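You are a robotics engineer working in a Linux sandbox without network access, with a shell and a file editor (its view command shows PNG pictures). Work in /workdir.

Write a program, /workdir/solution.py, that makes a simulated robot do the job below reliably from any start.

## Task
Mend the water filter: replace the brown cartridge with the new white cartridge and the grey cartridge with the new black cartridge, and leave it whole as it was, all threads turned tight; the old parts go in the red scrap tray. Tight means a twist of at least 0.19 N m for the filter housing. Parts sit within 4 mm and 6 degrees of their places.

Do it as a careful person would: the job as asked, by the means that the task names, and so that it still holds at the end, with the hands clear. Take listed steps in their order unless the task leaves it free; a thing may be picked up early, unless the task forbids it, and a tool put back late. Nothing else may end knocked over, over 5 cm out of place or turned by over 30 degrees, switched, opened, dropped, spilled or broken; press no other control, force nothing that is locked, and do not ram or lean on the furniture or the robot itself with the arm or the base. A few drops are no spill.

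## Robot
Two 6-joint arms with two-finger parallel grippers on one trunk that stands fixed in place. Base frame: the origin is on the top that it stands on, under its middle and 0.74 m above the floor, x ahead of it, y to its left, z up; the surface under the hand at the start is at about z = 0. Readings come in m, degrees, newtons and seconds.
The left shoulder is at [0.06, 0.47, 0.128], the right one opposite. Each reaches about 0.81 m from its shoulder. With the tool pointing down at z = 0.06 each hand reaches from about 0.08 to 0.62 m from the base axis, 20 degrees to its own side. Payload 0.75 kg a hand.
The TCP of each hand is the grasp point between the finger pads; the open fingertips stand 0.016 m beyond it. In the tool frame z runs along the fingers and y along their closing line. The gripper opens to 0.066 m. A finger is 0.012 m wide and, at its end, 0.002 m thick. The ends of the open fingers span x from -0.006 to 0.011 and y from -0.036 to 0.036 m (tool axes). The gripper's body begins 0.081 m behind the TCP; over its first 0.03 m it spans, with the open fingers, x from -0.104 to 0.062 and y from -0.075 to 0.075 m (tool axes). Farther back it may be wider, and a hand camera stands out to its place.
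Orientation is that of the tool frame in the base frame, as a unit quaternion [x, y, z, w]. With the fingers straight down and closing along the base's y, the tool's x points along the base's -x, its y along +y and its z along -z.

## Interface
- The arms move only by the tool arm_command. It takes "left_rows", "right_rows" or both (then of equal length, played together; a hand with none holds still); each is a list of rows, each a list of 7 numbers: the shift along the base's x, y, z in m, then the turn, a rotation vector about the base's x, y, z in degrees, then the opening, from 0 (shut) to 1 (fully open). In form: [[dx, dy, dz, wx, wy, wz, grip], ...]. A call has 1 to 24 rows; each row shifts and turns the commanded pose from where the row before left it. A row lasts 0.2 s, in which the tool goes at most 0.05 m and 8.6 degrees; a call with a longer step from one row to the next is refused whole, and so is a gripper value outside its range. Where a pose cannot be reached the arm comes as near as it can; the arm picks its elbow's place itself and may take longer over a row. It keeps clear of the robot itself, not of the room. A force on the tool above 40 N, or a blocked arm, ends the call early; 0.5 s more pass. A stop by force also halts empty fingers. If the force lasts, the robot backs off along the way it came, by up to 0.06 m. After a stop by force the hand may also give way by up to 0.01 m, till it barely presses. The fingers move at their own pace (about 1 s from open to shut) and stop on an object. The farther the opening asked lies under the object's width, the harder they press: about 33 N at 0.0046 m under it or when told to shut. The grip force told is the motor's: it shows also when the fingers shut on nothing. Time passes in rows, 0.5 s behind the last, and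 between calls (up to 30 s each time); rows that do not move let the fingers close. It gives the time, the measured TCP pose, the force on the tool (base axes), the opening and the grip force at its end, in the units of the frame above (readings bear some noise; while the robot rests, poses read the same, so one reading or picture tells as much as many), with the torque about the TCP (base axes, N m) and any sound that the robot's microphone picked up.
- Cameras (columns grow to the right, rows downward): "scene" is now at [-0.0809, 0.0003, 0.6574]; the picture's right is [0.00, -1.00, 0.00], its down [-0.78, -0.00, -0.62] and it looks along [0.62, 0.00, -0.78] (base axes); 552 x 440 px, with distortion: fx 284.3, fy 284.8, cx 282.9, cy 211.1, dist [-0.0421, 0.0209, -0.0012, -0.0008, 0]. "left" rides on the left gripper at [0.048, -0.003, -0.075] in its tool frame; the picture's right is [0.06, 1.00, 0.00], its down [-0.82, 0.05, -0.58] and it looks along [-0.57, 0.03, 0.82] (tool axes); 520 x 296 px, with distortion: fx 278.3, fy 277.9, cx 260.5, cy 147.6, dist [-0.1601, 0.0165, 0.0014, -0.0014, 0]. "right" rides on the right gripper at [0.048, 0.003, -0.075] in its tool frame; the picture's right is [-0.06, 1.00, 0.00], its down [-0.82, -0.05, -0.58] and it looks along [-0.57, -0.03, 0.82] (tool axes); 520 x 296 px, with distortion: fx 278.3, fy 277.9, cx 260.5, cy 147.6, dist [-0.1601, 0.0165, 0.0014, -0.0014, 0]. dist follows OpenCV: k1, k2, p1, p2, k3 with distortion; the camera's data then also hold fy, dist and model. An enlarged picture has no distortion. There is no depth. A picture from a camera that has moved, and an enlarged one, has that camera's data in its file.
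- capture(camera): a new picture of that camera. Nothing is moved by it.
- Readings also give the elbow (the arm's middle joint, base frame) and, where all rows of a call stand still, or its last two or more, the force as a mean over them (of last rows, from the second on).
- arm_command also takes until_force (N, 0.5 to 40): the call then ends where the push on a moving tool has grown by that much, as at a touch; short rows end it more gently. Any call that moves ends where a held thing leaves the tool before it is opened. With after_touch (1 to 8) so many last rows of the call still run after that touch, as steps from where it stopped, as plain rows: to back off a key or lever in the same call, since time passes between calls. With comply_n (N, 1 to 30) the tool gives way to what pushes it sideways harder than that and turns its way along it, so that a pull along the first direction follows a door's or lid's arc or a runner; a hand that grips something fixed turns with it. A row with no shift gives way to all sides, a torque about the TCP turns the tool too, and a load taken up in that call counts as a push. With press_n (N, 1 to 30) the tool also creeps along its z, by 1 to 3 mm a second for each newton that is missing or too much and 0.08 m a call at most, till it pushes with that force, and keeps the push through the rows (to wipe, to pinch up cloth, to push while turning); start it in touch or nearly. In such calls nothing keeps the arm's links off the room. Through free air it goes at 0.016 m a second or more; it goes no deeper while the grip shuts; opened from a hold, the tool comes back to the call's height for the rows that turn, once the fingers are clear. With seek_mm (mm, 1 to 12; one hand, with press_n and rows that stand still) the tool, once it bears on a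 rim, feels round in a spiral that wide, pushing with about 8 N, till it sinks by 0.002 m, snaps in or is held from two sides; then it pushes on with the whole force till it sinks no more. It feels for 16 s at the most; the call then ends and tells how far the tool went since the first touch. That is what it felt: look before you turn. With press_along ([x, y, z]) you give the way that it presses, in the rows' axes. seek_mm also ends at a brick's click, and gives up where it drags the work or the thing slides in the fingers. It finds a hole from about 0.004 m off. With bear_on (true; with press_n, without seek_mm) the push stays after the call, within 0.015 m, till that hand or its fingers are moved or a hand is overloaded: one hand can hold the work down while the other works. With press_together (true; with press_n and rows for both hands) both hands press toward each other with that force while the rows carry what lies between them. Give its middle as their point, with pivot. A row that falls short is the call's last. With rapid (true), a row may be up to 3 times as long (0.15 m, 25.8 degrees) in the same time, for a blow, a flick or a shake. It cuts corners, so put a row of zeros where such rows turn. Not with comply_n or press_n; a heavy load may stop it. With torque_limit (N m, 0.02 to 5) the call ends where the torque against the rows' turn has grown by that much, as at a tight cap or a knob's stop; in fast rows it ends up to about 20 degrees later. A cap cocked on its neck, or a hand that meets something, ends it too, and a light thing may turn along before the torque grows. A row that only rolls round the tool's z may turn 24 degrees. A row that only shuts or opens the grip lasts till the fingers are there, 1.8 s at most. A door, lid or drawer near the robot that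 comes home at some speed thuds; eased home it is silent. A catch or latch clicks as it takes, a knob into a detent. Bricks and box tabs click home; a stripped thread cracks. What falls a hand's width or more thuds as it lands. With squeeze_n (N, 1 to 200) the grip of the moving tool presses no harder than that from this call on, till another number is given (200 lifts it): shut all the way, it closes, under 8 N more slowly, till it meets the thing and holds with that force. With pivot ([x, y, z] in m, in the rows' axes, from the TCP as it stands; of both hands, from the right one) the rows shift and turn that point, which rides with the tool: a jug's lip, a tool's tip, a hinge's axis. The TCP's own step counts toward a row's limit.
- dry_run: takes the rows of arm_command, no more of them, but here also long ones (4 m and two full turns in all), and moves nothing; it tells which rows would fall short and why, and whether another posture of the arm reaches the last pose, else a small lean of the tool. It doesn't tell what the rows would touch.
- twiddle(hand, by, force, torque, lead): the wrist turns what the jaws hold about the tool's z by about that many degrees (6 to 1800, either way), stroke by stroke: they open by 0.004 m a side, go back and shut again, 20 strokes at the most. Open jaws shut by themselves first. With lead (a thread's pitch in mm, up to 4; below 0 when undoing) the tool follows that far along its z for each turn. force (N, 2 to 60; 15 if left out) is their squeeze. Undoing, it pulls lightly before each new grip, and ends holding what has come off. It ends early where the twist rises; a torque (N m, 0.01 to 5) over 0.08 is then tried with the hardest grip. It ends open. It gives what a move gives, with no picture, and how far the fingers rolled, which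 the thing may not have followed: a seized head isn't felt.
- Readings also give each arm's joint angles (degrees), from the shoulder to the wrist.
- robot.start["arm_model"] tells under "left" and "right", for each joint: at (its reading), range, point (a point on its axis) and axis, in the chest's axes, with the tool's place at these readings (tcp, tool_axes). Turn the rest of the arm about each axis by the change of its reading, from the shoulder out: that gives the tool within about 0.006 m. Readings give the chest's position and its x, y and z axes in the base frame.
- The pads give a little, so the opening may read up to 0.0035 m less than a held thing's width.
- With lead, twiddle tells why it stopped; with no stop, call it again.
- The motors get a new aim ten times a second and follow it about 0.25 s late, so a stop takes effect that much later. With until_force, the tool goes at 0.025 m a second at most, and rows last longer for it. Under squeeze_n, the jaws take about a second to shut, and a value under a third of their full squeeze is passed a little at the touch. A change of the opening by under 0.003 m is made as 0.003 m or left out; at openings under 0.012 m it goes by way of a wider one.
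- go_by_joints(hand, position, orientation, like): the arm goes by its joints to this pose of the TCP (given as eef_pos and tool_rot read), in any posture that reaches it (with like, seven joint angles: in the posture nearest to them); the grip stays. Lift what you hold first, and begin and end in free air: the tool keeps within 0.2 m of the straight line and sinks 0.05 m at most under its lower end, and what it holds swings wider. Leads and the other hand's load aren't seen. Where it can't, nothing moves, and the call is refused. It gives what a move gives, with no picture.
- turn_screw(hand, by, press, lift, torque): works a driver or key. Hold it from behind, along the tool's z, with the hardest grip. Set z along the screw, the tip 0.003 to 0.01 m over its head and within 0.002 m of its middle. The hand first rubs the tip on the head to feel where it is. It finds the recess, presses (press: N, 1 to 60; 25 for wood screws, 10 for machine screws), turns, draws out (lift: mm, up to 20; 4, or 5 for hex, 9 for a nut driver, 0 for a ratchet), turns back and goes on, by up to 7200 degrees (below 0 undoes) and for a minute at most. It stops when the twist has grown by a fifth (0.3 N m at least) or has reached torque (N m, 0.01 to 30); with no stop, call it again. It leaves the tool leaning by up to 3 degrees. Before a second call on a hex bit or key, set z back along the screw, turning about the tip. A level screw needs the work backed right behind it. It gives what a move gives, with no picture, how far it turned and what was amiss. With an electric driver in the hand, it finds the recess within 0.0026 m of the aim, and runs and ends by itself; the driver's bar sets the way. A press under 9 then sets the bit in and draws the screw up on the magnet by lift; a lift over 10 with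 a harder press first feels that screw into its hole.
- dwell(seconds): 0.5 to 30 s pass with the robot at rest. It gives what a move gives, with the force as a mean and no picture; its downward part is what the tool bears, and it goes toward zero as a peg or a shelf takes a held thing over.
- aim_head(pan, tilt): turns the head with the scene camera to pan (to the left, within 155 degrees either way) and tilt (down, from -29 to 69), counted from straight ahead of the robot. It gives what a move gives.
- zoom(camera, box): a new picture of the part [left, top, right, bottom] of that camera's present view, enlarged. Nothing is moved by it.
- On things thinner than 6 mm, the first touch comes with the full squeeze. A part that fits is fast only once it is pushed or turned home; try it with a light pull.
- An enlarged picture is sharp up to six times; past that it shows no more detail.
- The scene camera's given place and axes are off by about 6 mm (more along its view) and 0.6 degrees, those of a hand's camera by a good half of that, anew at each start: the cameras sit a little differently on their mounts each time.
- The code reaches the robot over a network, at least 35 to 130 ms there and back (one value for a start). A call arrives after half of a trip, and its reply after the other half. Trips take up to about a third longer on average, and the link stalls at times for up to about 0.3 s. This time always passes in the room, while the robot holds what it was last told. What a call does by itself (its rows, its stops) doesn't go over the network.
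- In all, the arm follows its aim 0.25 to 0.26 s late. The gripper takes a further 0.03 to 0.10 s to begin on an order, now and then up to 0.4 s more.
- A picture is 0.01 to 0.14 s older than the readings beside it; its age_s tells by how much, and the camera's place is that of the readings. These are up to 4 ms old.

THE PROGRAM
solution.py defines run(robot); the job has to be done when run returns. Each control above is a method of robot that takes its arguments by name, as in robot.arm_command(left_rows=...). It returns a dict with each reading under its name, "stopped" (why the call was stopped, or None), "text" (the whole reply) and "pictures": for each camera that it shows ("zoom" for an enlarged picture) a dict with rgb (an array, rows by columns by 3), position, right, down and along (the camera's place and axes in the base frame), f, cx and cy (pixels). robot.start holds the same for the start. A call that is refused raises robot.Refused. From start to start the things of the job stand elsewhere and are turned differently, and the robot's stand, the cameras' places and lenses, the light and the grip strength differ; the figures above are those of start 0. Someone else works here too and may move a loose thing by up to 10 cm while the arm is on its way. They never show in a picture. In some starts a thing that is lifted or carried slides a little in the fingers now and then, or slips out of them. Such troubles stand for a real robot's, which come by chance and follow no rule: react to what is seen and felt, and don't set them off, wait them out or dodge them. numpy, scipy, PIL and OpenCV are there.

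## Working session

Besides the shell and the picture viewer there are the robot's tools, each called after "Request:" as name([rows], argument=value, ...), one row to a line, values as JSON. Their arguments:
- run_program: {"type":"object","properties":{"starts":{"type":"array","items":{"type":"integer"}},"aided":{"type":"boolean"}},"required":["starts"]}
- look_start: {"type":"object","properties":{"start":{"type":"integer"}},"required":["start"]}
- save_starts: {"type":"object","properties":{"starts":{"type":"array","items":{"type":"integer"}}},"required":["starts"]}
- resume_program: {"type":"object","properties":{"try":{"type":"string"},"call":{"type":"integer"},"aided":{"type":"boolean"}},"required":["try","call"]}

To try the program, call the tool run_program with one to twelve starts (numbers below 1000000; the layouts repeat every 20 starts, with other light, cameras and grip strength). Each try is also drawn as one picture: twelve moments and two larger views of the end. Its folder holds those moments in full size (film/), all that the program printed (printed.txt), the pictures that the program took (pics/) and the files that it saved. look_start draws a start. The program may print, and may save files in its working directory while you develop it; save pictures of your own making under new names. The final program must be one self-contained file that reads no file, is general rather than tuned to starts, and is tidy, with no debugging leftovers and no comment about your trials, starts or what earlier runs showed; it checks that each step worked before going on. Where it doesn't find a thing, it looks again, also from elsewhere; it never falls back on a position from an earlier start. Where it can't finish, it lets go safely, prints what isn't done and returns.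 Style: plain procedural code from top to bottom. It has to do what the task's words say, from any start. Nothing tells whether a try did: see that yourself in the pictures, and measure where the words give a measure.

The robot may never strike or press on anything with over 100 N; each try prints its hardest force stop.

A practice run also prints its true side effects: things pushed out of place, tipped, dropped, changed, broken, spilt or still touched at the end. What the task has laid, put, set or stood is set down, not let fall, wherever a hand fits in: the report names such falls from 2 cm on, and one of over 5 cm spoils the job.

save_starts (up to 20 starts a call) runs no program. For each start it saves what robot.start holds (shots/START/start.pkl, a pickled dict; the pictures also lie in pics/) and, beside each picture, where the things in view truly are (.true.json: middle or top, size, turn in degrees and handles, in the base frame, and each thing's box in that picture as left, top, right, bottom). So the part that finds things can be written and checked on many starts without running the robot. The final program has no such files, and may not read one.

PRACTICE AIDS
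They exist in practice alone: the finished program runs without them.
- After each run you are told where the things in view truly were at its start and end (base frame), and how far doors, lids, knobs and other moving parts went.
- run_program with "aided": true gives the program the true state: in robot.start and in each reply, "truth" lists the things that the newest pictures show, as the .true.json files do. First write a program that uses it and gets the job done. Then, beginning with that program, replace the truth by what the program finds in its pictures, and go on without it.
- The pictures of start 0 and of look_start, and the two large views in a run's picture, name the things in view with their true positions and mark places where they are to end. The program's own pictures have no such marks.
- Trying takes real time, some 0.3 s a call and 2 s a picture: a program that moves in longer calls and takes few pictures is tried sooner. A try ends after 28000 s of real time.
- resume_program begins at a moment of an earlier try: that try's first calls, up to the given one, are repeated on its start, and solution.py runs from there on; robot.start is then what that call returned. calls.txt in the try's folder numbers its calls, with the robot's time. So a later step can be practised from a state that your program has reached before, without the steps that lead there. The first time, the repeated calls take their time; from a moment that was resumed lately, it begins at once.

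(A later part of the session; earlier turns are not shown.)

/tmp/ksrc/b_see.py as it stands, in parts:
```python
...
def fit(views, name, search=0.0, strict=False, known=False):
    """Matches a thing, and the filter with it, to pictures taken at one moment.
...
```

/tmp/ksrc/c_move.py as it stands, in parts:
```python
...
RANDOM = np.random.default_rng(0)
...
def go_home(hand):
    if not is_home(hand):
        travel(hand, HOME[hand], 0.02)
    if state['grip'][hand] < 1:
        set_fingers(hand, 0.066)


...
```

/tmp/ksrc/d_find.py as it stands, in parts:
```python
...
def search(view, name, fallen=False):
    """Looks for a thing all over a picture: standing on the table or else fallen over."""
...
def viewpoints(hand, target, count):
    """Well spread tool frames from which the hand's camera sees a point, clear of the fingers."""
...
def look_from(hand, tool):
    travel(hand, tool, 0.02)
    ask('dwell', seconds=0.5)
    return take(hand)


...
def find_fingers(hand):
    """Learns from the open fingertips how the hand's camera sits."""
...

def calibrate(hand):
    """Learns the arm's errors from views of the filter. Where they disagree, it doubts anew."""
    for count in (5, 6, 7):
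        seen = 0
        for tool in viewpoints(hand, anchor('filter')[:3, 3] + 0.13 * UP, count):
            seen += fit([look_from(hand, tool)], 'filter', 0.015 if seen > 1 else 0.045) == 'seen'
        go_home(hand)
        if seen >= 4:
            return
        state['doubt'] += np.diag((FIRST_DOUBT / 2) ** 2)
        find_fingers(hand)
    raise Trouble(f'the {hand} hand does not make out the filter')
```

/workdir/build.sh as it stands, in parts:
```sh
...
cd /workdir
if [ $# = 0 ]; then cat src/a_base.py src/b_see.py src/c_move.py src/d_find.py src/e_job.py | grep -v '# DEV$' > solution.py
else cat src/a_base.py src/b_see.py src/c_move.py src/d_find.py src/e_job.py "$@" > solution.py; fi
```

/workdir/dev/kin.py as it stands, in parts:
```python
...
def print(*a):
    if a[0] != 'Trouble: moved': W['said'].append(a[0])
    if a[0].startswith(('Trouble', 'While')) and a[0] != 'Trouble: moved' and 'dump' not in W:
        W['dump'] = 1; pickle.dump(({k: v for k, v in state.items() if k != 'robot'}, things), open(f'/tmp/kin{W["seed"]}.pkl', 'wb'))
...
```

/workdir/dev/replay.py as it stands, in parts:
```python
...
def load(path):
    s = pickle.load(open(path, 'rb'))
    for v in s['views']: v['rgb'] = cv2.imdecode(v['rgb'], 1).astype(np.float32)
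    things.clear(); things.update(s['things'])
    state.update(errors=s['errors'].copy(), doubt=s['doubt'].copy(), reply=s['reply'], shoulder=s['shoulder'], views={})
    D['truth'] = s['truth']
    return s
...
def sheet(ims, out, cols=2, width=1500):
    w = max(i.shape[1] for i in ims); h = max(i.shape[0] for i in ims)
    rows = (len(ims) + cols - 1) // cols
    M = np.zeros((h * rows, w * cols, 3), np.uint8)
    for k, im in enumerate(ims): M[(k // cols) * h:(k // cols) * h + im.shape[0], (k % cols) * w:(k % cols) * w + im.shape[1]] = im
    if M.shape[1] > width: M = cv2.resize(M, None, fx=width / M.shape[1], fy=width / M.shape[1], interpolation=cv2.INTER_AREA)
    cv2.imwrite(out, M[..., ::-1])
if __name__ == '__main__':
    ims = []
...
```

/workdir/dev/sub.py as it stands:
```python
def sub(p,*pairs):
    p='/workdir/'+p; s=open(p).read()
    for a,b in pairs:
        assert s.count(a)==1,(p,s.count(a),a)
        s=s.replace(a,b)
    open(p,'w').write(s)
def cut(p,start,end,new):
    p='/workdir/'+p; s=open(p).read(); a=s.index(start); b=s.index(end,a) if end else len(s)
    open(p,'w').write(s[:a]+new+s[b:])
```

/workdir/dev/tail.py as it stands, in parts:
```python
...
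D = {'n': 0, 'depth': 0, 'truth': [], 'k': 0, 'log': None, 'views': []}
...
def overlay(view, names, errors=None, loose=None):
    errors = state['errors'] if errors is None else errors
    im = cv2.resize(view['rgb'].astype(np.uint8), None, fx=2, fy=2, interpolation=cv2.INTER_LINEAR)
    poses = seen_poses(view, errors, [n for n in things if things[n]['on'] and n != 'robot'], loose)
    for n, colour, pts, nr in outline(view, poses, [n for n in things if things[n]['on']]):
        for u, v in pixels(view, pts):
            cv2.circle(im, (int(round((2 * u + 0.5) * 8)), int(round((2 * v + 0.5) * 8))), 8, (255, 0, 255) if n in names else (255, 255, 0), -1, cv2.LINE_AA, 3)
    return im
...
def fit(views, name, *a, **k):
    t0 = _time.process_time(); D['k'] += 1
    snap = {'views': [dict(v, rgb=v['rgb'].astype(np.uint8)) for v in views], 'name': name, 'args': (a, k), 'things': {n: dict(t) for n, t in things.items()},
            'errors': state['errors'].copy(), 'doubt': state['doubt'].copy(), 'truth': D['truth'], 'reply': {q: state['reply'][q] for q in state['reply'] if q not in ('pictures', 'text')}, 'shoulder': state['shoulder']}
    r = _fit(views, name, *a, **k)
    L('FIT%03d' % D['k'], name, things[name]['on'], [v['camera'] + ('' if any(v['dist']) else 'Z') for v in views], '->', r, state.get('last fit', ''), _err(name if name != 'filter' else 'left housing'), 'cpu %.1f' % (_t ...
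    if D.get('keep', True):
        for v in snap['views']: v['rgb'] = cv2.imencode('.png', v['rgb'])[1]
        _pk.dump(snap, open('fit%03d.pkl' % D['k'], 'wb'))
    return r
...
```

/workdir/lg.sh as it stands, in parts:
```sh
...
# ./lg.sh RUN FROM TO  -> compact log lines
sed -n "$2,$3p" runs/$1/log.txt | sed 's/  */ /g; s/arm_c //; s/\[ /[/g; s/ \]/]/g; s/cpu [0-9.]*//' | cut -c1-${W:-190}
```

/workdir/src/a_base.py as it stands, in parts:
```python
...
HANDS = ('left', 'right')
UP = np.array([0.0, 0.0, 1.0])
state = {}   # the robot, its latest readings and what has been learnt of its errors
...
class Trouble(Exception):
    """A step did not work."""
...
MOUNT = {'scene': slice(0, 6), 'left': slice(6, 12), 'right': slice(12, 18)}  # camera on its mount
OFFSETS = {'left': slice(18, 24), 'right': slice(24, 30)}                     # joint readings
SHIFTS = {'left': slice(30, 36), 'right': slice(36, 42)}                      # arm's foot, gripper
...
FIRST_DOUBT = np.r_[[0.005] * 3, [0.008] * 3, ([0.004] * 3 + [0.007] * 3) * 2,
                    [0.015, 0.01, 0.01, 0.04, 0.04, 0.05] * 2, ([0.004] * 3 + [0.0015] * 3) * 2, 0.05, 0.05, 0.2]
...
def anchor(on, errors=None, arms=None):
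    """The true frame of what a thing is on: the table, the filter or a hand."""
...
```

```bash
cd /workdir && cat > dev/errs.py <<'E'
import pickle, glob, numpy as np, sys
np.set_printoptions(precision=1, suppress=True, linewidth=200)
FD = np.r_[[0.005] * 3, [0.008] * 3, ([0.004] * 3 + [0.007] * 3) * 2,[0.015, 0.01, 0.01, 0.04, 0.04, 0.05] * 2, ([0.004] * 3 + [0.0015] * 3) * 2, 0.05, 0.05, 0.2]
for d in sorted(glob.glob('runs/03[67]_start*')):
    f = sorted(glob.glob(d+'/fit*.pkl'))
    if not f: continue
    s = pickle.load(open(f[-1],'rb')); e = s['errors'][:42]*1000
    print(d[5:], 'sc', e[:6].round(), 'mR', e[12:18].round(), 'oR', e[24:30].round(), 'sR', e[36:42].round(), 'chi %.0f' % ((e/1000/FD[:42])**2).sum())
E
python3 dev/errs.py | sed 's/\. / /g; s/\.\]/]/g; s/  */ /g'; python3 dev/replay.py 037_start77 3 37 15 16 18 19 | cut -c1-120
```

```text
036_start61 sc [ 3 -5 4 2 -11 -6] mR [ 4 -2 -1 -5 7 4] oR [ -1 4 -9 0 -42 21] sR [-10 -1 1 0 1 0] chi 28
036_start62 sc [-3 -8 -0 -6 -2 4] mR [-3 0 1 -8 -2 3] oR [ 14 6 -4 -61 24 -35] sR [-1 2 1 0 1 -1] chi 22
036_start63 sc [-7 -1 -6 -6 7 6] mR [ 2 -4 2 6 6 4] oR [ 3 -3 5 -44 67 49] sR [ 6 -2 1 0 0 -1] chi 22
036_start64 sc [-0 3 -4 -7 2 -2] mR [ 1 -2 -0 -7 4 -0] oR [ 22 6 -5 -50 -2 -66] sR [-1 1 1 0 -0 -1] chi 18
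036_start65 sc [ 3 -3 -9 -1 7 -1] mR [-1 1 2 4 10 2] oR [ 3 -6 -1 -11 -18 65] sR [ 1 1 0 0 -0 -0] chi 19
036_start66 sc [ -0 -3 -12 -7 -6 -5] mR [-0 -3 6 -1 -3 5] oR [ 4 -4 13 -15 -46 26] sR [-1 2 2 -0 -1 -1] chi 21
036_start67 sc [1 0 2 3 1 1] mR [-4 3 0 7 9 -1] oR [ -8 -7 -5 42 -16 -12] sR [-1 -2 1 0 -0 -1] chi 15
036_start68 sc [-3 -1 7 -8 9 -7] mR [3 3 3 5 5 2] oR [-9 -0 2 18 24 8] sR [-1 -2 1 1 0 -0] chi 13
036_start69 sc [-3 1 0 5 -4 -4] mR [-1 -6 7 -6 7 2] oR [-22 -1 -11 47 51 97] sR [-2 -4 1 1 -0 -1] chi 24
036_start70 sc [ 2 -7 -2 8 1 1] mR [-2 0 -4 -1 2 6] oR [ 12 -7 6 -34 -20 -19] sR [-0 3 0 0 -1 -1] chi 22
036_start71 sc [-6 -3 4 -7 4 2] mR [ 2 -4 -3 6 -7 -2] oR [ 6 5 1 -33 -17 34] sR [-0 -3 2 0 0 -1] chi 16
036_start72 sc [-1 0 -5 -9 3 -0] mR [-4 1 2 -1 2 6] oR [-11 -4 -0 33 40 -40] sR [ 3 0 1 -1 0 -0] chi 14
037_start71 sc [-6 -3 3 -7 4 2] mR [ 2 -4 -3 6 -7 -2] oR [ 7 4 0 -33 -16 35] sR [-0 -2 1 1 0 -1] chi 16
037_start72 sc [-1 0 -5 -9 3 0] mR [-4 1 2 -2 0 6] oR [-15 -4 1 38 38 -48] sR [ 2 -0 1 -0 1 -0] chi 15
037_start73 sc [-4 -0 -9 -2 -7 -2] mR [ 1 4 -6 3 5 5] oR [-14 -3 -11 32 43 -22] sR [ 1 -2 0 2 0 -0] chi 28
037_start74 sc [ 7 0 1 -6 8 -5] mR [-3 -1 0 0 -0 -1] oR [-11 -3 1 40 -15 52] sR [-0 1 1 0 0 0] chi 18
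037_start75 sc [ 0 -9 3 -7 -5 -6] mR [ 0 -0 3 7 -2 -1] oR [-15 1 0 18 -59 -16] sR [-4 -0 2 -0 1 -2] chi 24
037_start76 sc [ -3 -2 6 -4 11 -14] mR [-0 1 8 -2 1 -4] oR [ -5 -6 1 39 -41 78] sR [-4 -2 1 0 -1 -0] chi 22
037_start77 sc [-0 4 13 -3 -6 -4] mR [ 1 -1 4 5 -2 7] oR [-25 -7 -5 94 -16 -54] sR [-3 -5 1 0 -2 -2] chi 30
037_start79 sc [ 0 -5 -2 9 -11 -4] mR [ 0 2 -1 -5 2 0] oR [ -3 -2 7 35 -66 -60] sR [-5 -2 2 0 0 -1] chi 20
037_start80 sc [-2 4 -1 -5 -1 -2] mR [ 1 -0 2 -5 -5 4] oR [ -9 6 -3 30 -21 30] sR [ 1 -3 3 -0 1 0] chi 11
037_start81 sc [ 2 -4 -1 -1 -10 -0] mR [-0 2 7 3 4 5] oR [ 2 3 -7 1 -42 20] sR [-7 -3 1 0 1 1] chi 24
037_start82 sc [ 0 -2 0 -2 3 6] mR [ 0 3 -2 -3 -1 -0] oR [ 15 5 -3 -64 24 -35] sR [ 2 4 1 -1 -0 -1] chi 16
037_start83 sc [-1 -1 -2 -0 0 4] mR [ 0 -4 7 4 1 -4] oR [ -2 -1 2 -44 66 44] sR [ 2 1 1 0 1 -0] chi 13
FIT001 fingers right ['rightZ'] -> seen m/v/w 117/150/240 sur 2  cpu 0.5
FIT002 fingers right ['rightZ'] -> seen m/v/w 150/155/240 sur 6  cpu 0.6
FIT003 filter filter ['right'] -> seen m/v/w 123/150/211 sur 19 c=[ 0.3801 -0.0393  0.115 ] tilt=0.0 cpu 0.3
FIT004 filter filter ['right'] -> gone m/v/w 124/231/283 sur 118 c=[ 0.3801 -0.0393  0.115 ] tilt=0.0 cpu 0.4
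FIT005 filter filter ['right'] -> gone m/v/w 210/266/398 sur 126 c=[ 0.3781 -0.0383  0.115 ] tilt=0.0 cpu 0.7
FIT006 filter filter ['right'] -> gone m/v/w 150/183/222 sur 70 c=[ 0.3781 -0.0383  0.115 ] tilt=0.0 cpu 0.3
```

View /workdir/pics/z.png

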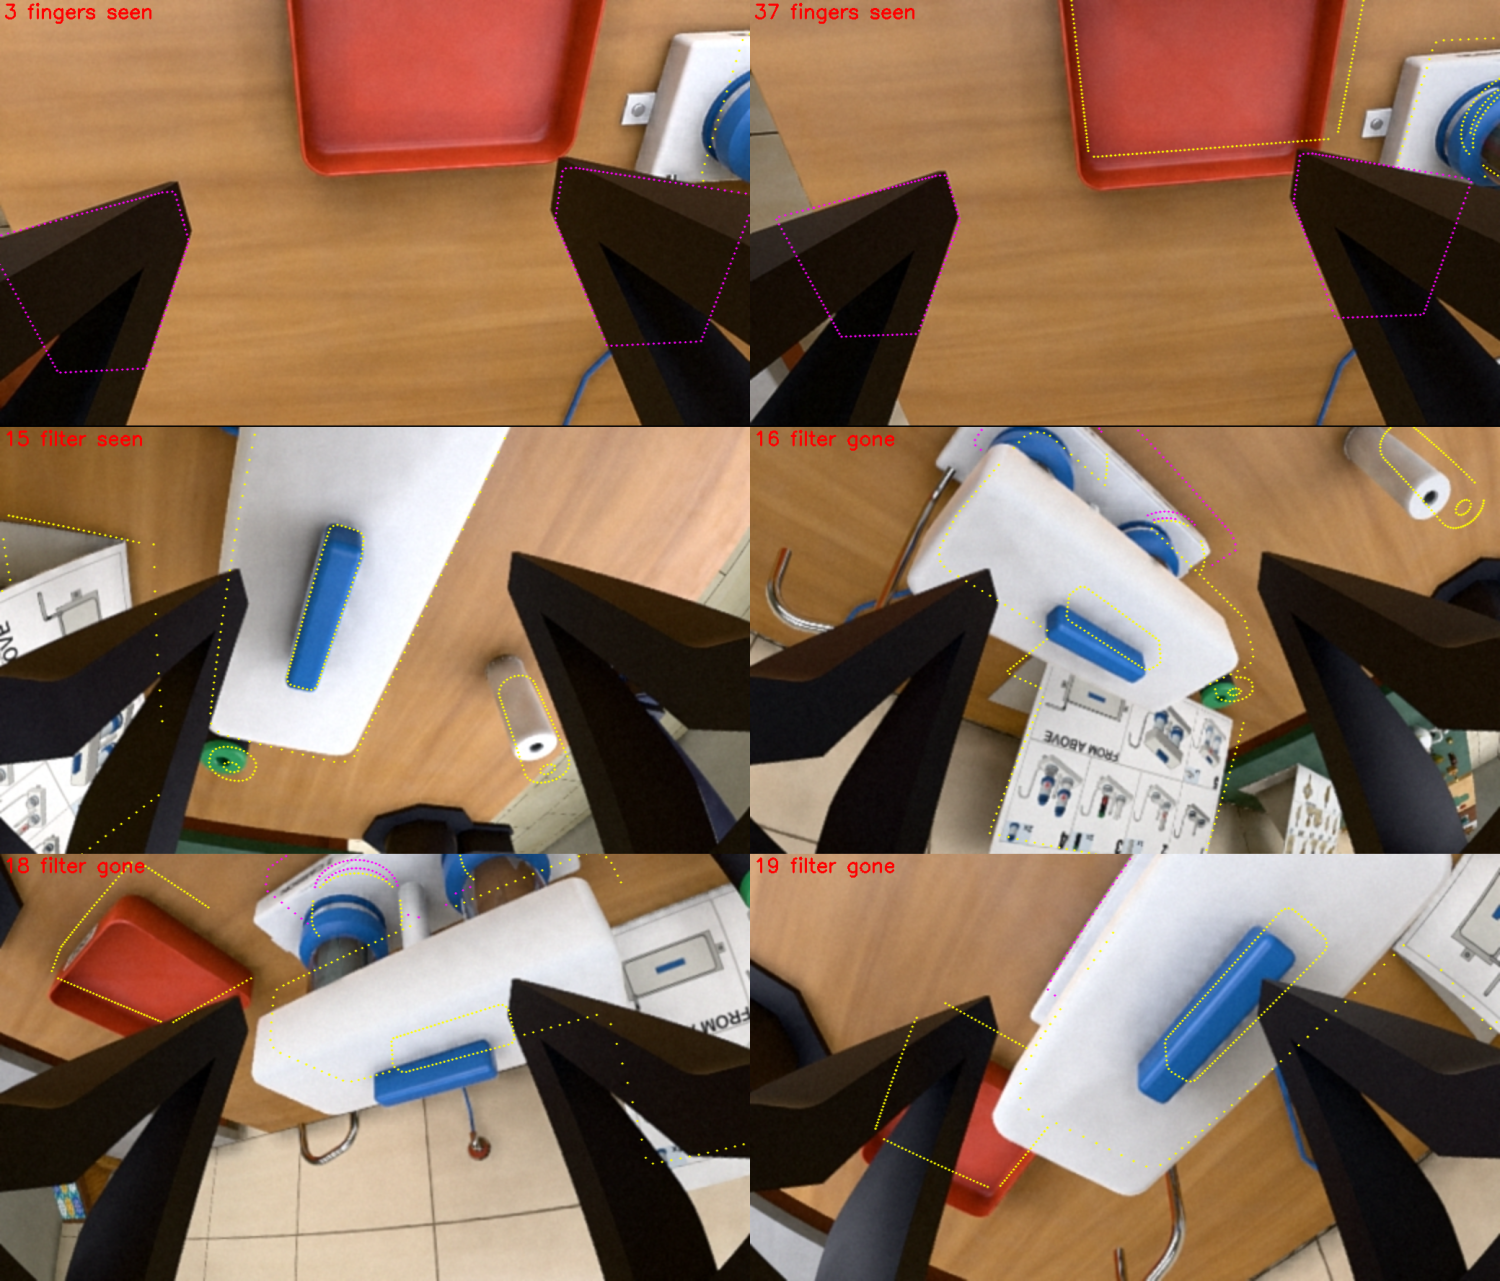

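```bash
cd /workdir && cat > dev/fing.py <<'E'
import sys, glob, re
sys.argv = sys.argv[:1]
exec(open('/workdir/dev/replay.py').read().split("if __name__")[0])
D['log'] = open('/dev/null', 'w')
np.set_printoptions(precision=1, suppress=True, linewidth=200)
for d in sorted(glob.glob('runs/03[67]_start*')):
    if d.endswith(('036_start71', '036_start72')): continue
    log = open(d + '/log.txt').read()
    last = pickle.load(open(sorted(glob.glob(d + '/fit*.pkl'))[-1], 'rb'))['errors']
    for hand in HANDS:
        k = re.search(r'FIT(\d+) fingers ' + hand, log).group(1)
        out = []
        for forward in (0, 0.005, -0.005, 0.01, -0.01):
            s = load(f'{d}/fit{k}.pkl')
            state['errors'][MOUNT[hand]][2] = forward
            r = fit(s['views'], 'fingers', 0.012, strict=True)
            m, v = map(int, re.search(r'(\d+)/(\d+)/', state['last fit']).groups())
            out.append('%3d%%%s %s' % (100 * m / v, ' ' if r == 'seen' else '!', (state['errors'][MOUNT[hand]][:3] * 1000).round().astype(int)))
        print(d[-2:], hand[0], ' | '.join(out).replace('  ', ' '), 'END', (last[MOUNT[hand]][:3] * 1000).round().astype(int), flush=True)
E
timeout 550 python3 dev/fing.py | sed 's/  */ /g; s/\[ /[/g'
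```

```text
61 l 92% [0 1 2] | 94% [0 1 2] | 92% [0 1 2] | 94% [0 1 2] | 91% [0 1 1] END [1 1 2]
61 r 98% [4 -2 -1] | 98% [4 -2 -1] | 97% [4 -2 -1] | 96% [2 -3 5] | 98% [4 -1 -1] END [4 -2 -1]
62 l 96% [-4 0 -1] | 97% [-4 0 -1] | 95% [-4 0 -2] | 98% [-4 0 -1] | 88% [-4 0 -2] END [-4 0 -1]
62 r 96% [-3 1 1] | 95% [-3 1 1] | 95% [-3 1 1] | 95% [-3 1 1] | 95% [-3 1 1] END [-3 0 1]
63 l 96% [0 0 3] | 95% [0 0 3] | 95% [0 0 3] | 95% [0 0 3] | 62%! [0 0 -10] END [0 0 3]
63 r 98% [2 -5 2] | 98% [2 -5 2] | 98% [2 -5 2] | 98% [2 -5 2] | 97% [2 -5 1] END [2 -4 2]
64 l 97% [0 2 3] | 97% [0 2 3] | 98% [0 3 3] | 97% [0 2 4] | 97% [1 3 3] END [0 3 3]
64 r 95% [1 -2 0] | 96% [1 -2 0] | 94% [1 -2 0] | 95% [1 -2 0] | 94% [1 -2 0] END [1 -2 0]
65 l 98% [2 1 0] | 97% [2 1 0] | 98% [2 1 0] | 98% [2 1 0] | 97% [2 1 0] END [2 2 0]
65 r 97% [0 0 2] | 97% [0 0 2] | 96% [0 0 2] | 98% [0 0 3] | 97% [0 0 2] END [-1 1 2]
66 l 95% [0 0 -1] | 95% [0 0 -1] | 96% [0 0 -1] | 94% [0 0 -1] | 95% [0 0 -1] END [0 1 -1]
66 r 97% [0 -4 6] | 97% [0 -4 6] | 97% [0 -4 5] | 97% [0 -4 6] | 64%! [0 0 -10] END [0 -3 6]
67 l 96% [2 -4 3] | 96% [2 -4 3] | 96% [2 -3 2] | 96% [2 -4 3] | 96% [2 -3 2] END [2 -4 3]
67 r 81% [-3 2 0] | 76% [-3 2 1] | 80% [-3 2 0] | 76% [-3 2 1] | 79% [-3 2 0] END [-4 3 0]
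68 l 96% [2 -2 0] | 96% [2 -2 0] | 97% [2 -2 0] | 96% [2 -2 0] | 95% [2 -1 -1] END [2 -1 0]
68 r 96% [3 2 3] | 95% [3 2 3] | 96% [3 2 2] | 95% [3 2 3] | 96% [3 2 2] END [3 3 3]
69 l 94% [-2 2 1] | 95% [-2 2 1] | 94% [-2 2 0] | 96% [-2 2 1] | 95% [-2 2 0] END [-2 3 1]
69 r 97% [0 -5 7] | 97% [0 -5 7] | 67% [2 -4 1] | 98% [0 -5 7] | 64%! [0 0 -10] END [-1 -6 7]
70 l 97% [1 -1 6] | 97% [1 -1 6] | 99% [1 -1 6] | 97% [1 -1 6] | 99% [1 -1 6] END [1 0 6]
70 r 94% [-1 0 -4] | 95% [-1 0 -4] | 94% [-1 0 -4] | 96% [-3 -2 2] | 94% [-1 0 -4] END [-2 0 -4]
71 l 97% [1 -1 6] | 99% [1 -1 6] | 99% [1 -1 6] | 99% [1 -1 6] | 65% [-1 1 -3] END [1 -1 6]
71 r 98% [1 -5 -3] | 98% [1 -5 -3] | 98% [1 -5 -3] | 98% [1 -5 -2] | 97% [1 -5 -3] END [2 -4 -3]
72 l 93% [-5 2 -4] | 93% [-5 2 -4] | 93% [-5 2 -4] | 95% [-5 2 -3] | 93% [-5 2 -4] END [-5 2 -4]
72 r 95% [-4 1 2] | 95% [-4 1 2] | 96% [-4 1 2] | 95% [-4 1 2] | 95% [-4 1 2] END [-4 1 2]
73 l 97% [1 2 8] | 97% [1 2 8] | 81% [2 4 2] | 97% [1 2 8] | 62%! [0 0 -10] END [0 2 8]
73 r 97% [2 3 -6] | 96% [2 3 -6] | 96% [2 3 -6] | 94% [0 0 2] | 96% [2 3 -6] END [1 4 -6]
74 l 57%! [0 0 0] | 89% [2 0 11] | 53%! [0 0 -5] | 86% [2 0 11] | 51%! [0 0 -10] END [2 0 11]
74 r 98% [-3 -1 0] | 98% [-3 -1 0] | 98% [-3 -1 0] | 97% [-3 -1 0] | 97% [-3 -1 0] END [-3 -1 0]
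75 l 94% [-4 -2 1] | 96% [-4 -2 1] | 94% [-4 -2 1] | 96% [-4 -2 1] | 94% [-4 -2 0] END [-5 -1 1]
75 r 74% [0 -1 3] | 74% [0 -1 4] | 73% [0 -1 3] | 72% [0 -1 4] | 75% [0 -1 3] END [0 0 3]
76 l 100% [-1 -1 5] | 99% [-1 -1 5] | 99% [-1 -1 5] | 98% [-1 -1 5] | 99% [-1 -1 5] END [-1 0 5]
76 r 86% [0 1 8] | 84% [0 1 8] | 58%! [0 0 -5] | 85% [0 1 8] | 54%! [0 0 -10] END [0 1 8]
77 l 93% [1 2 3] | 94% [1 1 3] | 93% [1 2 3] | 95% [1 1 4] | 94% [1 2 3] END [0 1 3]
77 r 78% [1 -2 5] | 79% [1 -2 5] | 77% [1 -2 4] | 82% [1 -2 5] | 46%! [0 0 -10] END [1 -1 4]
79 l 96% [0 -1 -3] | 96% [0 -1 -3] | 96% [0 -1 -4] | 97% [0 -2 -3] | 96% [0 -1 -4] END [-1 -1 -3]
79 r 94% [0 2 -1] | 94% [0 2 -1] | 93% [0 2 -1] | 94% [0 2 -1] | 92% [0 2 -1] END [0 2 -1]
80 l 97% [3 0 -2] | 97% [3 0 -2] | 97% [3 0 -2] | 97% [3 0 -2] | 96% [3 0 -2] END [3 0 -2]
80 r 95% [0 0 2] | 95% [0 0 2] | 96% [0 0 2] | 95% [0 0 2] | 93% [0 0 1] END [1 0 2]
81 l 96% [1 -3 4] | 97% [1 -3 4] | 96% [1 -3 4] | 96% [1 -3 4] | 97% [1 -2 4] END [2 -2 4]
81 r 98% [0 1 7] | 98% [0 1 7] | 97% [0 1 6] | 98% [0 1 7] | 97% [0 1 6] END [0 2 7]
82 l 94% [1 -1 -1] | 94% [1 -1 -1] | 94% [1 -1 -1] | 96% [1 -1 0] | 95% [1 -1 -2] END [1 0 -1]
82 r 94% [0 3 -2] | 96% [0 3 -2] | 94% [0 3 -2] | 95% [0 3 -2] | 94% [0 3 -2] END [0 3 -2]
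83 l 95% [-1 -2 -1] | 96% [-1 -2 -1] | 96% [-1 -2 -2] | 96% [-1 -2 -1] | 96% [-1 -2 -2] END [-1 -1 -1]
83 r 97% [0 -4 7] | 97% [0 -4 7] | 66% [3 -3 0] | 98% [0 -4 8] | 64%! [0 0 -10] END [0 -4 7]
```

```bash
cd /workdir && cat > dev/fing2.py <<'E'
import sys, glob, re
sys.argv = sys.argv[:1]
exec(open('/workdir/dev/replay.py').read().split("if __name__")[0])
D['log'] = open('/dev/null', 'w')
np.set_printoptions(precision=1, suppress=True, linewidth=200)
ims = []
for d, k, hand, fw in [('036_start67', 3, 'right', 0), ('037_start75', 3, 'right', 0), ('037_start76', 3, 'right', 0), ('037_start77', 3, 'right', 0), ('037_start77', 37, 'right', None), ('037_start74', 2, 'left', 0.005)]:
    s = load(f'runs/{d}/fit{k:03d}.pkl')
    if fw is not None: state['errors'][MOUNT[hand]][2] = fw
    r = fit(s['views'], 'fingers', 0.012, strict=True)
    print(d, k, r, state['last fit'], state['errors'][MOUNT[hand]] * 1000, np.sqrt(np.diag(state['doubt']))[MOUNT[hand]] * 1000, state['errors'][SHIFTS[hand]] * 1000)
    ims.append(overlay(s['views'][0], ['fingers'])[170:])
sheet(ims, 'pics/z.png', 2, 2000)
E
python3 dev/fing2.py
```

```text
036_start67 3 seen m/v/w 125/154/240 sur 1 [-3.   1.9  0.4 -2.3  0.2 -4.2] [0.7 0.6 0.5 6.5 6.4 4.3] [-0. -0.  0.  0. -0. -0.]
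037_start75 3 seen m/v/w 114/153/240 sur 1 [-0.1 -0.8  3.3  0.5  0.9 -1.1] [0.7 0.6 0.4 6.4 6.5 4.3] [-0.  0.  0.  0.  0.  0.]
037_start76 3 seen m/v/w 126/146/240 sur 4 [-0.2  1.   7.6 -3.4  1.3 -4.2] [0.6 0.6 0.4 6.5 6.4 3.6] [ 0.  0.  0.  0.  0. -0.]
037_start77 3 seen m/v/w 117/150/240 sur 2 [ 0.5 -1.5  4.5  0.7 -0.4  5. ] [0.7 0.5 0.4 6.2 6.4 3.8] [-0.1 -0.2 -0.2  0.  -0.   0. ]
037_start77 37 seen m/v/w 150/155/240 sur 6 [  5.1  -1.7   3.4 -13.  -35.9  -0. ] [0.6 0.4 0.5 4.7 5.4 3. ] [-1.5 -8.6  3.8 -4.9 -3.9  3.5]
037_start74 2 seen m/v/w 120/134/240 sur 3 [ 1.7 -0.2 10.7 -2.4 -1.1  4.1] [0.6 0.6 0.4 6.5 6.4 3.8] [-0.  0.  0. -0. -0. -0.]
```

View /workdir/pics/z.png

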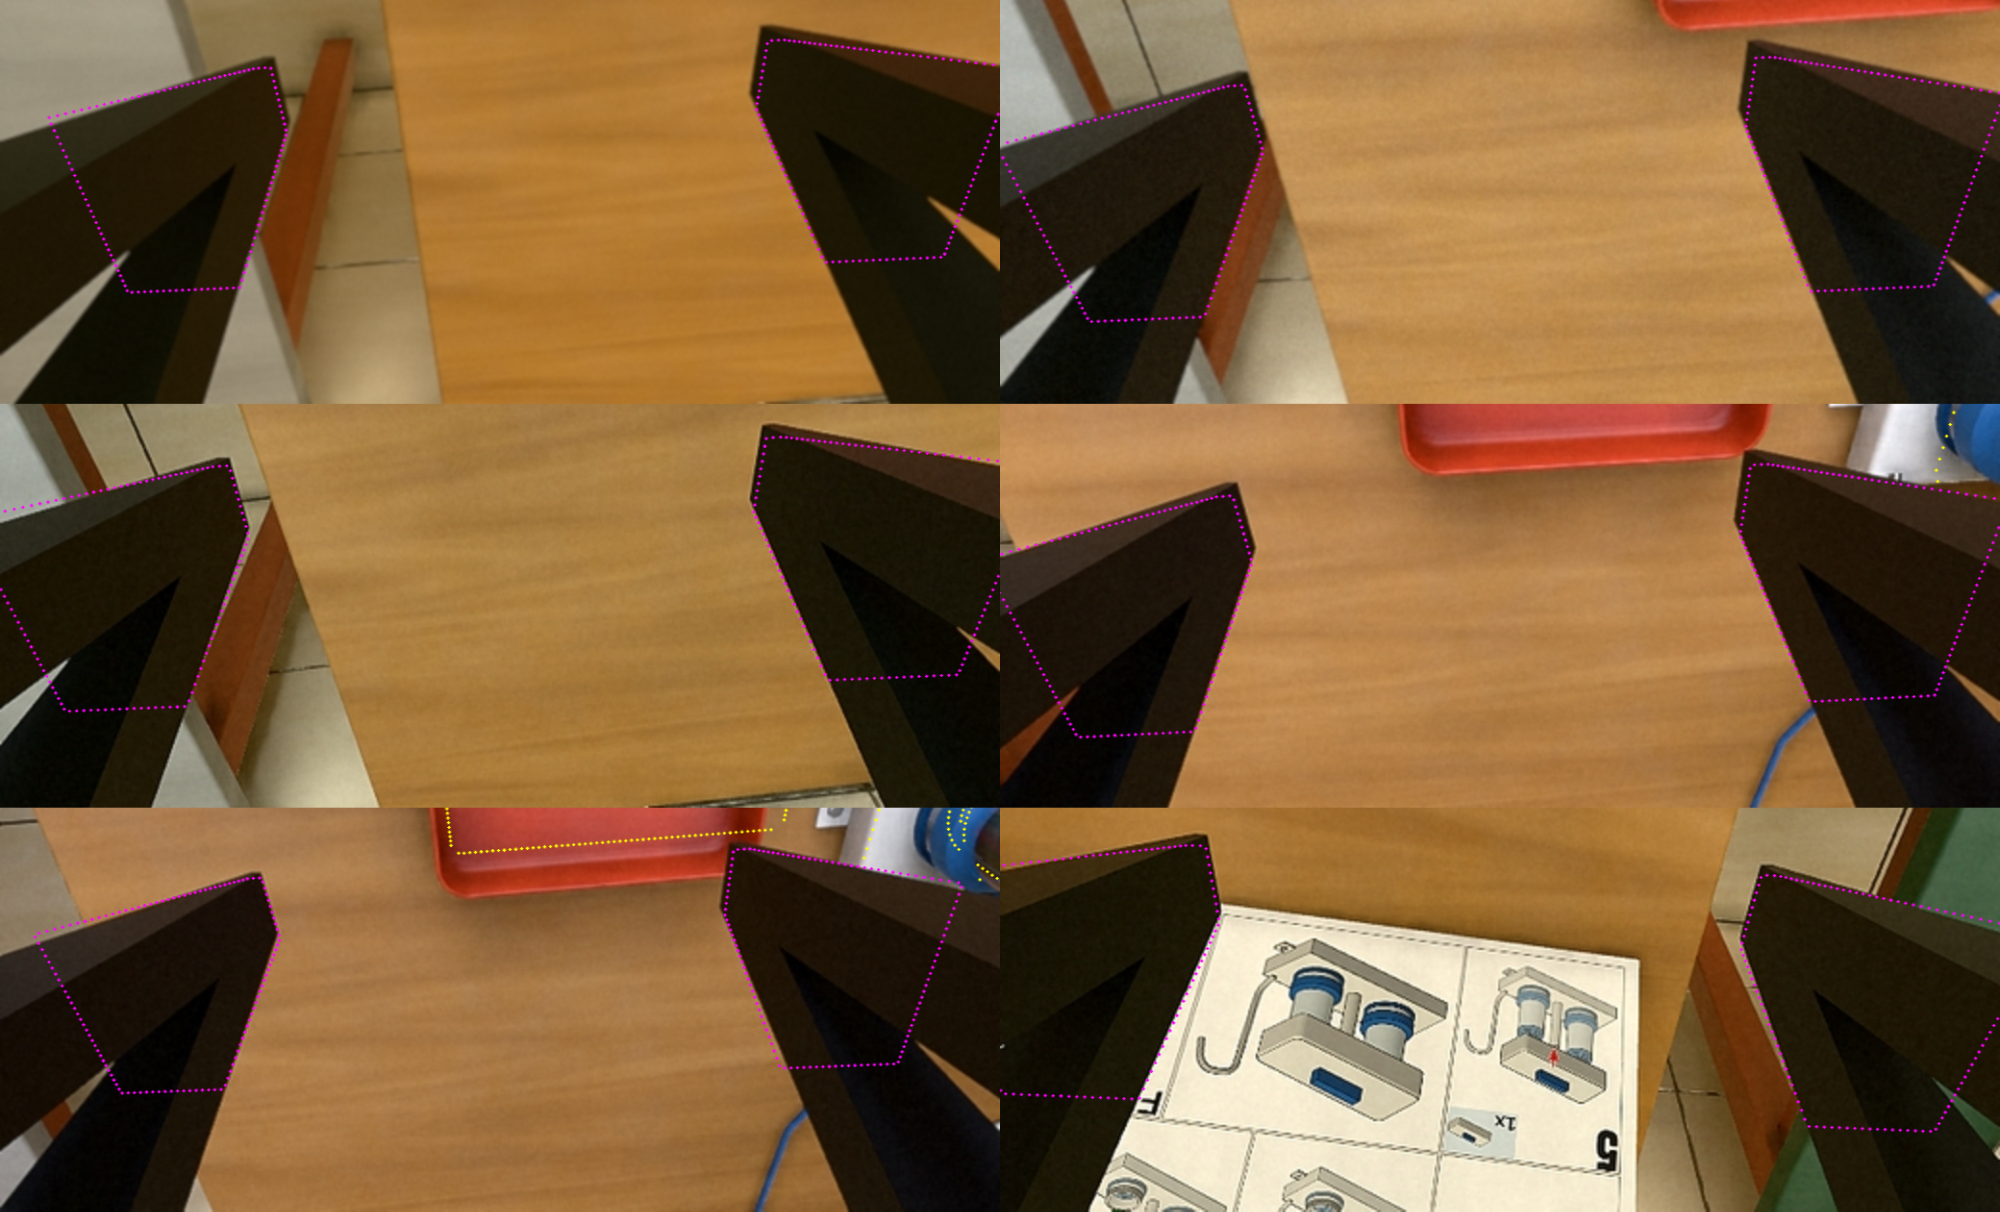

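```bash
cd /workdir && cat > dev/cal.py <<'E'
import sys, glob, re
runs = sys.argv[1:]
exec(open('/workdir/dev/replay.py').read().split("if __name__")[0])
D['log'] = open('/dev/null', 'w')
np.set_printoptions(precision=1, suppress=True, linewidth=200)
for d in runs:
    log = open(d + '/log.txt').read()
    last = pickle.load(open(sorted(glob.glob(d + '/fit*.pkl'))[-1], 'rb'))['errors']
    for hand in HANDS:
        ks = re.findall(r"FIT(\d+) filter filter \['%s'\]" % hand, log)[:5]
        views = [load(f'{d}/fit{k}.pkl')['views'][0] for k in ks]
        outs = []
        for first in range(5):
            load(f'{d}/fit{ks[0]}.pkl')
            seen, out = 0, ''
            for view in views[first:] + views[:first]:
                r = fit([view], 'filter', 0.015 if seen > 1 else 0.045); seen += r == 'seen'
                out += '+' if r == 'seen' else '-'
            outs.append(out + ' %3.0f' % (1000 * abs(state['errors'] - last)[OFFSETS[hand]].max()))
        print(d[-2:], hand[0], ' | '.join(outs), flush=True)
E
(timeout 570 python3 dev/cal.py runs/037_start7[1-7] runs/037_start79 runs/037_start8* > /tmp/c1 &  timeout 570 python3 dev/cal.py runs/036_start6* runs/036_start70 > /tmp/c2; wait); cat /tmp/c1 /tmp/c2
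```

```text
71 l +++++   6 | +++++   6 | +++++   6 | +++++   5 | +++++   6
71 r +++++   5 | +++++   5 | +++++   5 | +++++   4 | +++++   5
72 l +++++   6 | +++++   5 | +++++   6 | +++++   7 | +++++   7
72 r +++++  10 | +++++   7 | +++++   9 | +++++   9 | +++++   8
73 l +++++   4 | +++++   3 | +++++   3 | +++++   4 | +++++   4
73 r +++++  13 | +++++  12 | +++++  12 | +++++  12 | +++++  13
74 l +++++   5 | +++++   6 | +++++   5 | +++++   6 | +++++   5
74 r +++++   9 | +++++   9 | +++++   5 | +++++   6 | +++++   7
75 l +++++   3 | +++++   5 | +++++   6 | +++++   6 | +++++   4
75 r +++++   9 | +++++  10 | +++++   9 | +++++   9 | +++++   9
76 l +++++  14 | +++++  14 | +++++  14 | +++++  14 | +++++  14
76 r +++++   8 | +++++   5 | +++++   7 | +++++   8 | +++++   6
77 l +++++   9 | +++++   9 | +++++   9 | +++++   8 | +++++   9
77 r +-+--  62 | ---++  45 | --+++  30 | -++++  23 | +++++  21
79 l +++++   8 | +++++   8 | +++++   8 | +++++   8 | +++++   8
79 r +++++  16 | +++++  15 | +++++  14 | +++++  14 | +++++  15
80 l +++++   6 | +++++   6 | +++++   6 | +++++   7 | +++++   5
80 r +++++   6 | +++++   4 | +++++   4 | +++++   6 | +++++   5
81 l +++++   9 | +++++   9 | +++++   9 | +++++   9 | +++++   9
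81 r +++++  12 | +++++  15 | +++++  12 | +++++  11 | +++++   9
82 l +++++  15 | +++++  16 | +++++  16 | +++++  17 | +++++  16
82 r +++++   8 | +++++   8 | +++++   8 | +++++   8 | +++++   7
83 l +++++  12 | +++++  11 | +++++  11 | +++++  12 | +++++  13
83 r +++++   2 | +++++   4 | +++++   3 | +++++   3 | +++++   2
61 l +++++  10 | +++++  10 | +++++  11 | +++++   9 | +++++  10
61 r +++++   8 | +++++  10 | +++++  11 | +++++  10 | +++++   8
62 l +++++   6 | +++++   7 | +++++   7 | +++++   7 | +++++   7
62 r +++++   2 | +++++   1 | +++++   1 | +++++   2 | +++++   1
63 l +++++  18 | +++++  17 | +++++  16 | +++++  17 | +++++  18
63 r +++++   2 | +++++   3 | +++++   2 | +++++   3 | +++++   3
64 l +++++   6 | +++++   5 | +++++   7 | +++++   5 | +++++   5
64 r +++++   5 | +++++   6 | +++++   6 | +++++   4 | +++++   4
65 l +++++   4 | +++++   4 | +++++   5 | +++++   4 | +++++   4
65 r +++++   7 | +++++   7 | +++++   7 | +++++   7 | +++++   7
66 l +++++   7 | +++++   8 | +++++   8 | +++++   6 | +++++   7
66 r +++++   5 | +++++   5 | +++++   3 | +++++   4 | +++++   5
67 l +++++   4 | +++++   4 | +++++   5 | +++++   6 | +++++   3
67 r +++++  24 | +++++  23 | +++++  24 | +++++  22 | +++++  23
68 l +++++   9 | +++++   9 | +++++   9 | +++++   9 | +++++   8
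68 r +++++   5 | +++++   5 | +++++   6 | +++++   5 | +++++   5
69 l +++++   7 | +++++   6 | +++++   6 | +++++   7 | +++++   7
69 r +++++   8 | +++++   8 | +++++   8 | +++++   7 | +++++   8
70 l +++++   5 | +++++   5 | +++++   7 | +++++   8 | +++++   6
70 r +++++   9 | +++++  10 | +++++   9 | +++++  10 | +++++   8
```

```bash
cd /workdir && cp -r src snap/src037b 2>/dev/null; cat > dev/cal2.py <<'E'
import sys, glob, re
runs = sys.argv[1:]
exec(open('/workdir/dev/replay.py').read().split("if __name__")[0])
fit = _fit
np.set_printoptions(precision=0, suppress=True, linewidth=200)
rng = np.random.default_rng(len(runs))
def one(views, e0, d0):
    state.update(errors=e0.copy(), doubt=d0)
    seen = 0
    for view in views:
        seen += fit([view], 'filter', 0.015 if seen > 1 else 0.045) == 'seen'
    return seen
for d in runs:
    log = open(d + '/log.txt').read()
    last = pickle.load(open(sorted(glob.glob(d + '/fit*.pkl'))[-1], 'rb'))['errors']
    for hand in HANDS:
        ks = re.findall(r"FIT(\d+) filter filter \['%s'\]" % hand, log)[:5]
        views = [load(f'{d}/fit{k}.pkl')['views'][0] for k in ks]
        for trial in range(3):
            load(f'{d}/fit{ks[0]}.pkl')
            true = rng.normal(0, 1.4, 6) * FIRST_DOUBT[OFFSETS[hand]]
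            e0, d0 = state['errors'].copy(), state['doubt']
            e0[OFFSETS[hand]] = last[OFFSETS[hand]] - true
            out = []
            for roll in (0, 0.07, -0.07):
                e1 = e0.copy(); e1[OFFSETS[hand]][5] += roll
                for first in range(5):
                    seen = one(views[first:] + views[:first], e1, d0)
                    out.append('%d(%.0f)' % (seen, 1000 * abs(state['errors'] - last)[OFFSETS[hand]].max()))
                    if seen == 5: break
                if seen == 5: break
            print(d[-2:], hand[0], (true * 1000).round(), ' '.join(out), flush=True)
E
(timeout 570 python3 dev/cal2.py runs/037_start7[1-6] runs/037_start79 runs/037_start8* > /tmp/c1 &  timeout 570 python3 dev/cal2.py runs/036_start6* runs/036_start70 > /tmp/c2; wait); cat /tmp/c1 /tmp/c2 | wc -l;  cat /tmp/c1 /tmp/c2 | grep -v "\] 5([0-9]*)$" | sed 's/\. / /g; s/  */ /g'
```

```text
126
71 r [-40 -11 -7 -67 -84 3.] 4(6) 5(5)
73 l [ -4 9 18 100 -88 62.] 4(11) 5(8)
73 l [ 10 -1 -14 70 -71 40.] 3(11) 4(11) 5(7)
73 r [ 42 -25 -8 39 88 29.] 1(83) 1(83) 1(83) 2(63) 1(83) 1(104) 1(104) 1(104) 1(104) 1(104) 2(41) 2(41) 5(14)
73 r [ 6 -1 -3 -72 -27 84.] 1(79) 1(79) 1(79) 1(79) 1(79) 2(53) 2(53) 2(53) 3(41) 3(38) 0(154) 0(154) 0(154) 0(154) 0(154)
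74 l [-10 -20 19 144 -46 -45.] 4(13) 5(12)
74 r [ 0 13 -6 18 -120 -101.] 4(3) 5(1)
80 l [ 22 -5 10 113 45 -43.] 3(8) 4(5) 5(5)
81 l [ 3 -16 6 203 -72 24.] 0(203) 0(203) 0(203) 0(203) 0(203) 0(203) 0(203) 0(203) 0(203) 0(203) 0(203) 0(203) 0(203) 0(203) 0(203)
81 r [ 34 -10 2 163 -43 -63.] 0(163) 0(163) 0(163) 0(163) 0(163) 0(163) 0(163) 0(163) 0(163) 0(163) 0(163) 0(163) 0(163) 0(163) 0(163)
82 r [ -2 -11 -8 -36 -156 71.] 3(16) 4(13) 5(12)
82 r [ -5 7 23 103 80 -81.] 1(118) 2(110) 2(110) 1(118) 1(118) 0(151) 0(151) 0(151) 0(151) 0(151) 2(94) 2(100) 2(100) 2(94) 2(94)
61 r [ -4 6 -14 -62 -43 45.] 4(27) 4(26) 5(17)
64 r [-27 -14 -6 -68 -8 51.] 4(21) 5(18)
66 r [ -7 0 -24 106 -51 11.] 4(8) 5(9)
```

```bash
cd /workdir && grep -h "FIT.* filter filter \['\(left\|right\)'\]" runs/03[67]_start*/log.txt | awk '{print $6}' | sort | uniq -c; grep "FIT.* filter filter \['\(left\|right\)'\] -> \(gone\|hidden\)" runs/03[67]_start*/log.txt | grep -v start77 | sed 's/  */ /g' | cut -c1-120
python3 - <<'E'
exec(open('/workdir/dev/sub.py').read())
s = open('src/d_find.py').read()
i = s.index('def calibrate(hand):')
s = s[:i] + '''def match_views(hand, views, errors, doubt):
    """Starting from these beliefs, fits the filter to one view after another. Gives how many agree.

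    While some disagree, it begins anew with another view and then with other guesses at the joints' errors.
    """
    results, spread = [], np.sqrt(np.diag(doubt))[OFFSETS[hand]]
    for number in range(len(views) ** 2):
        state.update(errors=errors.copy(), doubt=doubt)
        if number >= len(views):
            state['errors'][OFFSETS[hand]] += RANDOM.normal(0, spread)
        found = []
        for view in np.roll(views, number):
            found.append(fit([view], 'filter', 0.015 if found.count('seen') > 1 else 0.045))
        results.append((found.count('seen'), state['errors'], state['doubt']))
        if 'gone' not in found:
            break
    seen, state['errors'], state['doubt'] = max(results, key=lambda result: result[0])
    return seen


def calibrate(hand):
    """Learns the arm's errors from views of the filter. If too few agree, it doubts more and looks again."""
    for count in (5, 6, 7):
        errors, doubt, views, seen = state['errors'].copy(), state['doubt'], [], 0
        for tool in viewpoints(hand, anchor('filter')[:3, 3] + 0.13 * UP, count):
            views.append(look_from(hand, tool))
            seen = match_views(hand, views, errors, doubt)
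        go_home(hand)
        if seen >= 4:
            return
        state.update(errors=errors, doubt=doubt + np.diag((FIRST_DOUBT / 2) ** 2))
        find_fingers(hand)
    raise Trouble(f'the {hand} hand does not make out the filter')


'''
open('src/d_find.py', 'w').write(s)
t = open('dev/cal2.py').read()
i, j = t.index("            out = []"), t.index("            print(d[-2:]")
t = t[:i] + """            t0 = _time.process_time()
            seen = match_views(hand, views, e0, d0)
            out = ['%d(%.0f)' % (seen, 1000 * abs(state['errors'] - last)[OFFSETS[hand]].max()), '%.0fs' % (_time.process_time() - t0)]
""" + t[j:]
open('dev/cal3.py', 'w').write(t)
E
(timeout 570 python3 dev/cal3.py runs/037_start7[1-6] runs/037_start79 runs/037_start8* > /tmp/c1 &  timeout 570 python3 dev/cal3.py runs/037_start77 runs/036_start6* > /tmp/c2; wait); cat /tmp/c1 /tmp/c2 | wc -l;  cat /tmp/c1 /tmp/c2 | grep -v "\] 5([0-9]*) [0-2]s$" | sed 's/\. / /g; s/  */ /g'
```

```text
     14 gone
    495 seen
126
71 l [ 1 19 17 -29 -17 -37.] 5(3) 3s
71 l [ 12 -1 10 -103 88 -7.] 5(6) 3s
71 l [ 14 -2 -5 26 46 -14.] 5(7) 3s
71 r [ -3 10 -12 -85 22 -47.] 5(8) 4s
71 r [-40 -11 -7 -67 -84 3.] 5(5) 10s
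71 r [ 19 -3 -10 22 40 -21.] 5(6) 3s
73 l [ -4 9 18 100 -88 62.] 5(8) 5s
73 l [ 10 -1 -14 70 -71 40.] 5(7) 5s
73 l [ 27 -22 -4 -73 14 106.] 5(10) 3s
73 r [ 42 -25 -8 39 88 29.] 5(17) 24s
73 r [-16 4 -0 -11 -41 27.] 5(16) 3s
73 r [ 6 -1 -3 -72 -27 84.] 3(48) 62s
74 l [-10 -20 19 144 -46 -45.] 5(12) 5s
74 l [ 13 -12 -4 -20 11 77.] 5(6) 3s
74 r [ 0 13 -6 18 -120 -101.] 5(7) 4s
75 l [ -11 -1 4 -19 -108 -5.] 5(3) 3s
75 l [ 5 15 8 -36 -41 141.] 5(7) 3s
75 r [ 12 8 3 10 -84 -12.] 5(8) 3s
75 r [ 7 1 -6 -9 -28 27.] 5(8) 3s
76 l [ 0 8 -19 50 -43 -51.] 5(13) 3s
76 l [ -4 -8 4 -32 -60 -59.] 5(12) 3s
76 l [ 28 1 -16 0 -87 125.] 5(17) 3s
76 r [-32 7 8 -81 17 70.] 5(10) 3s
76 r [10 4 13 9 19 -9.] 5(11) 3s
76 r [ 13 -13 11 -28 -61 26.] 5(14) 3s
79 l [ 36 13 -7 39 -25 -9.] 5(10) 3s
79 l [ 2 -32 3 -58 -39 -103.] 5(9) 3s
79 l [-32 -13 12 93 -1 76.] 5(9) 3s
80 l [ 22 -5 10 113 45 -43.] 5(10) 5s
80 l [ 13 18 5 -32 86 -87.] 5(4) 3s
80 l [ 11 -0 -17 68 19 -82.] 5(5) 3s
80 r [ 13 -6 -27 -39 15 44.] 5(13) 3s
80 r [ 3 1 7 -12 66 10.] 5(4) 3s
80 r [ 6 8 -15 -40 86 23.] 5(12) 3s
81 l [ 3 -16 6 203 -72 24.] 5(11) 28s
81 r [ 34 -10 2 163 -43 -63.] 1(82) 45s
82 r [ -2 -11 -8 -36 -156 71.] 5(12) 9s
82 r [ -5 7 23 103 80 -81.] 4(19) 57s
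83 r [ 37 -1 14 22 -32 -52.] 5(9) 3s
83 r [ 3 4 9 -71 -33 -7.] 5(5) 3s
77 r [ -4 6 -14 -62 -43 45.] 5(25) 15s
61 r [ -6 -5 -13 34 45 -39.] 5(39) 3s
63 r [ 22 -12 -18 -65 -94 -127.] 5(4) 3s
63 r [-27 -14 -6 -68 -8 51.] 5(5) 3s
63 r [ -5 5 -13 13 23 -50.] 5(5) 3s
64 r [ -25 -13 -40 -99 -0 -103.] 5(7) 14s
65 l [ -0 -9 -17 -123 19 42.] 5(6) 3s
65 l [13 -4 7 39 17 85.] 5(5) 3s
66 l [-1 -9 10 13 49 5.] 5(7) 3s
66 l [ 9 4 9 -60 -11 6.] 5(8) 3s
66 l [ 34 -2 5 -15 -120 80.] 5(10) 3s
66 r [ 12 16 -20 10 5 -115.] 5(11) 3s
66 r [ 8 -10 6 -97 -54 -56.] 5(6) 3s
66 r [-34 -1 17 -6 30 96.] 5(10) 3s
68 l [ -3 -13 12 56 -14 15.] 5(7) 3s
68 l [ 6 35 -9 -26 -8 46.] 5(7) 3s
68 l [ -7 6 12 107 -11 -24.] 5(5) 3s
69 l [ 9 11 -17 -50 -14 5.] 5(8) 3s
69 l [ 28 -18 9 -14 33 -47.] 5(11) 3s
69 l [ -29 16 4 -109 38 -71.] 5(2) 3s
69 r [ -3 -0 -19 61 -30 112.] 5(7) 3s
69 r [ 10 7 3 109 -58 -55.] 5(9) 3s
69 r [ -14 16 14 4 14 -116.] 5(11) 3s
```

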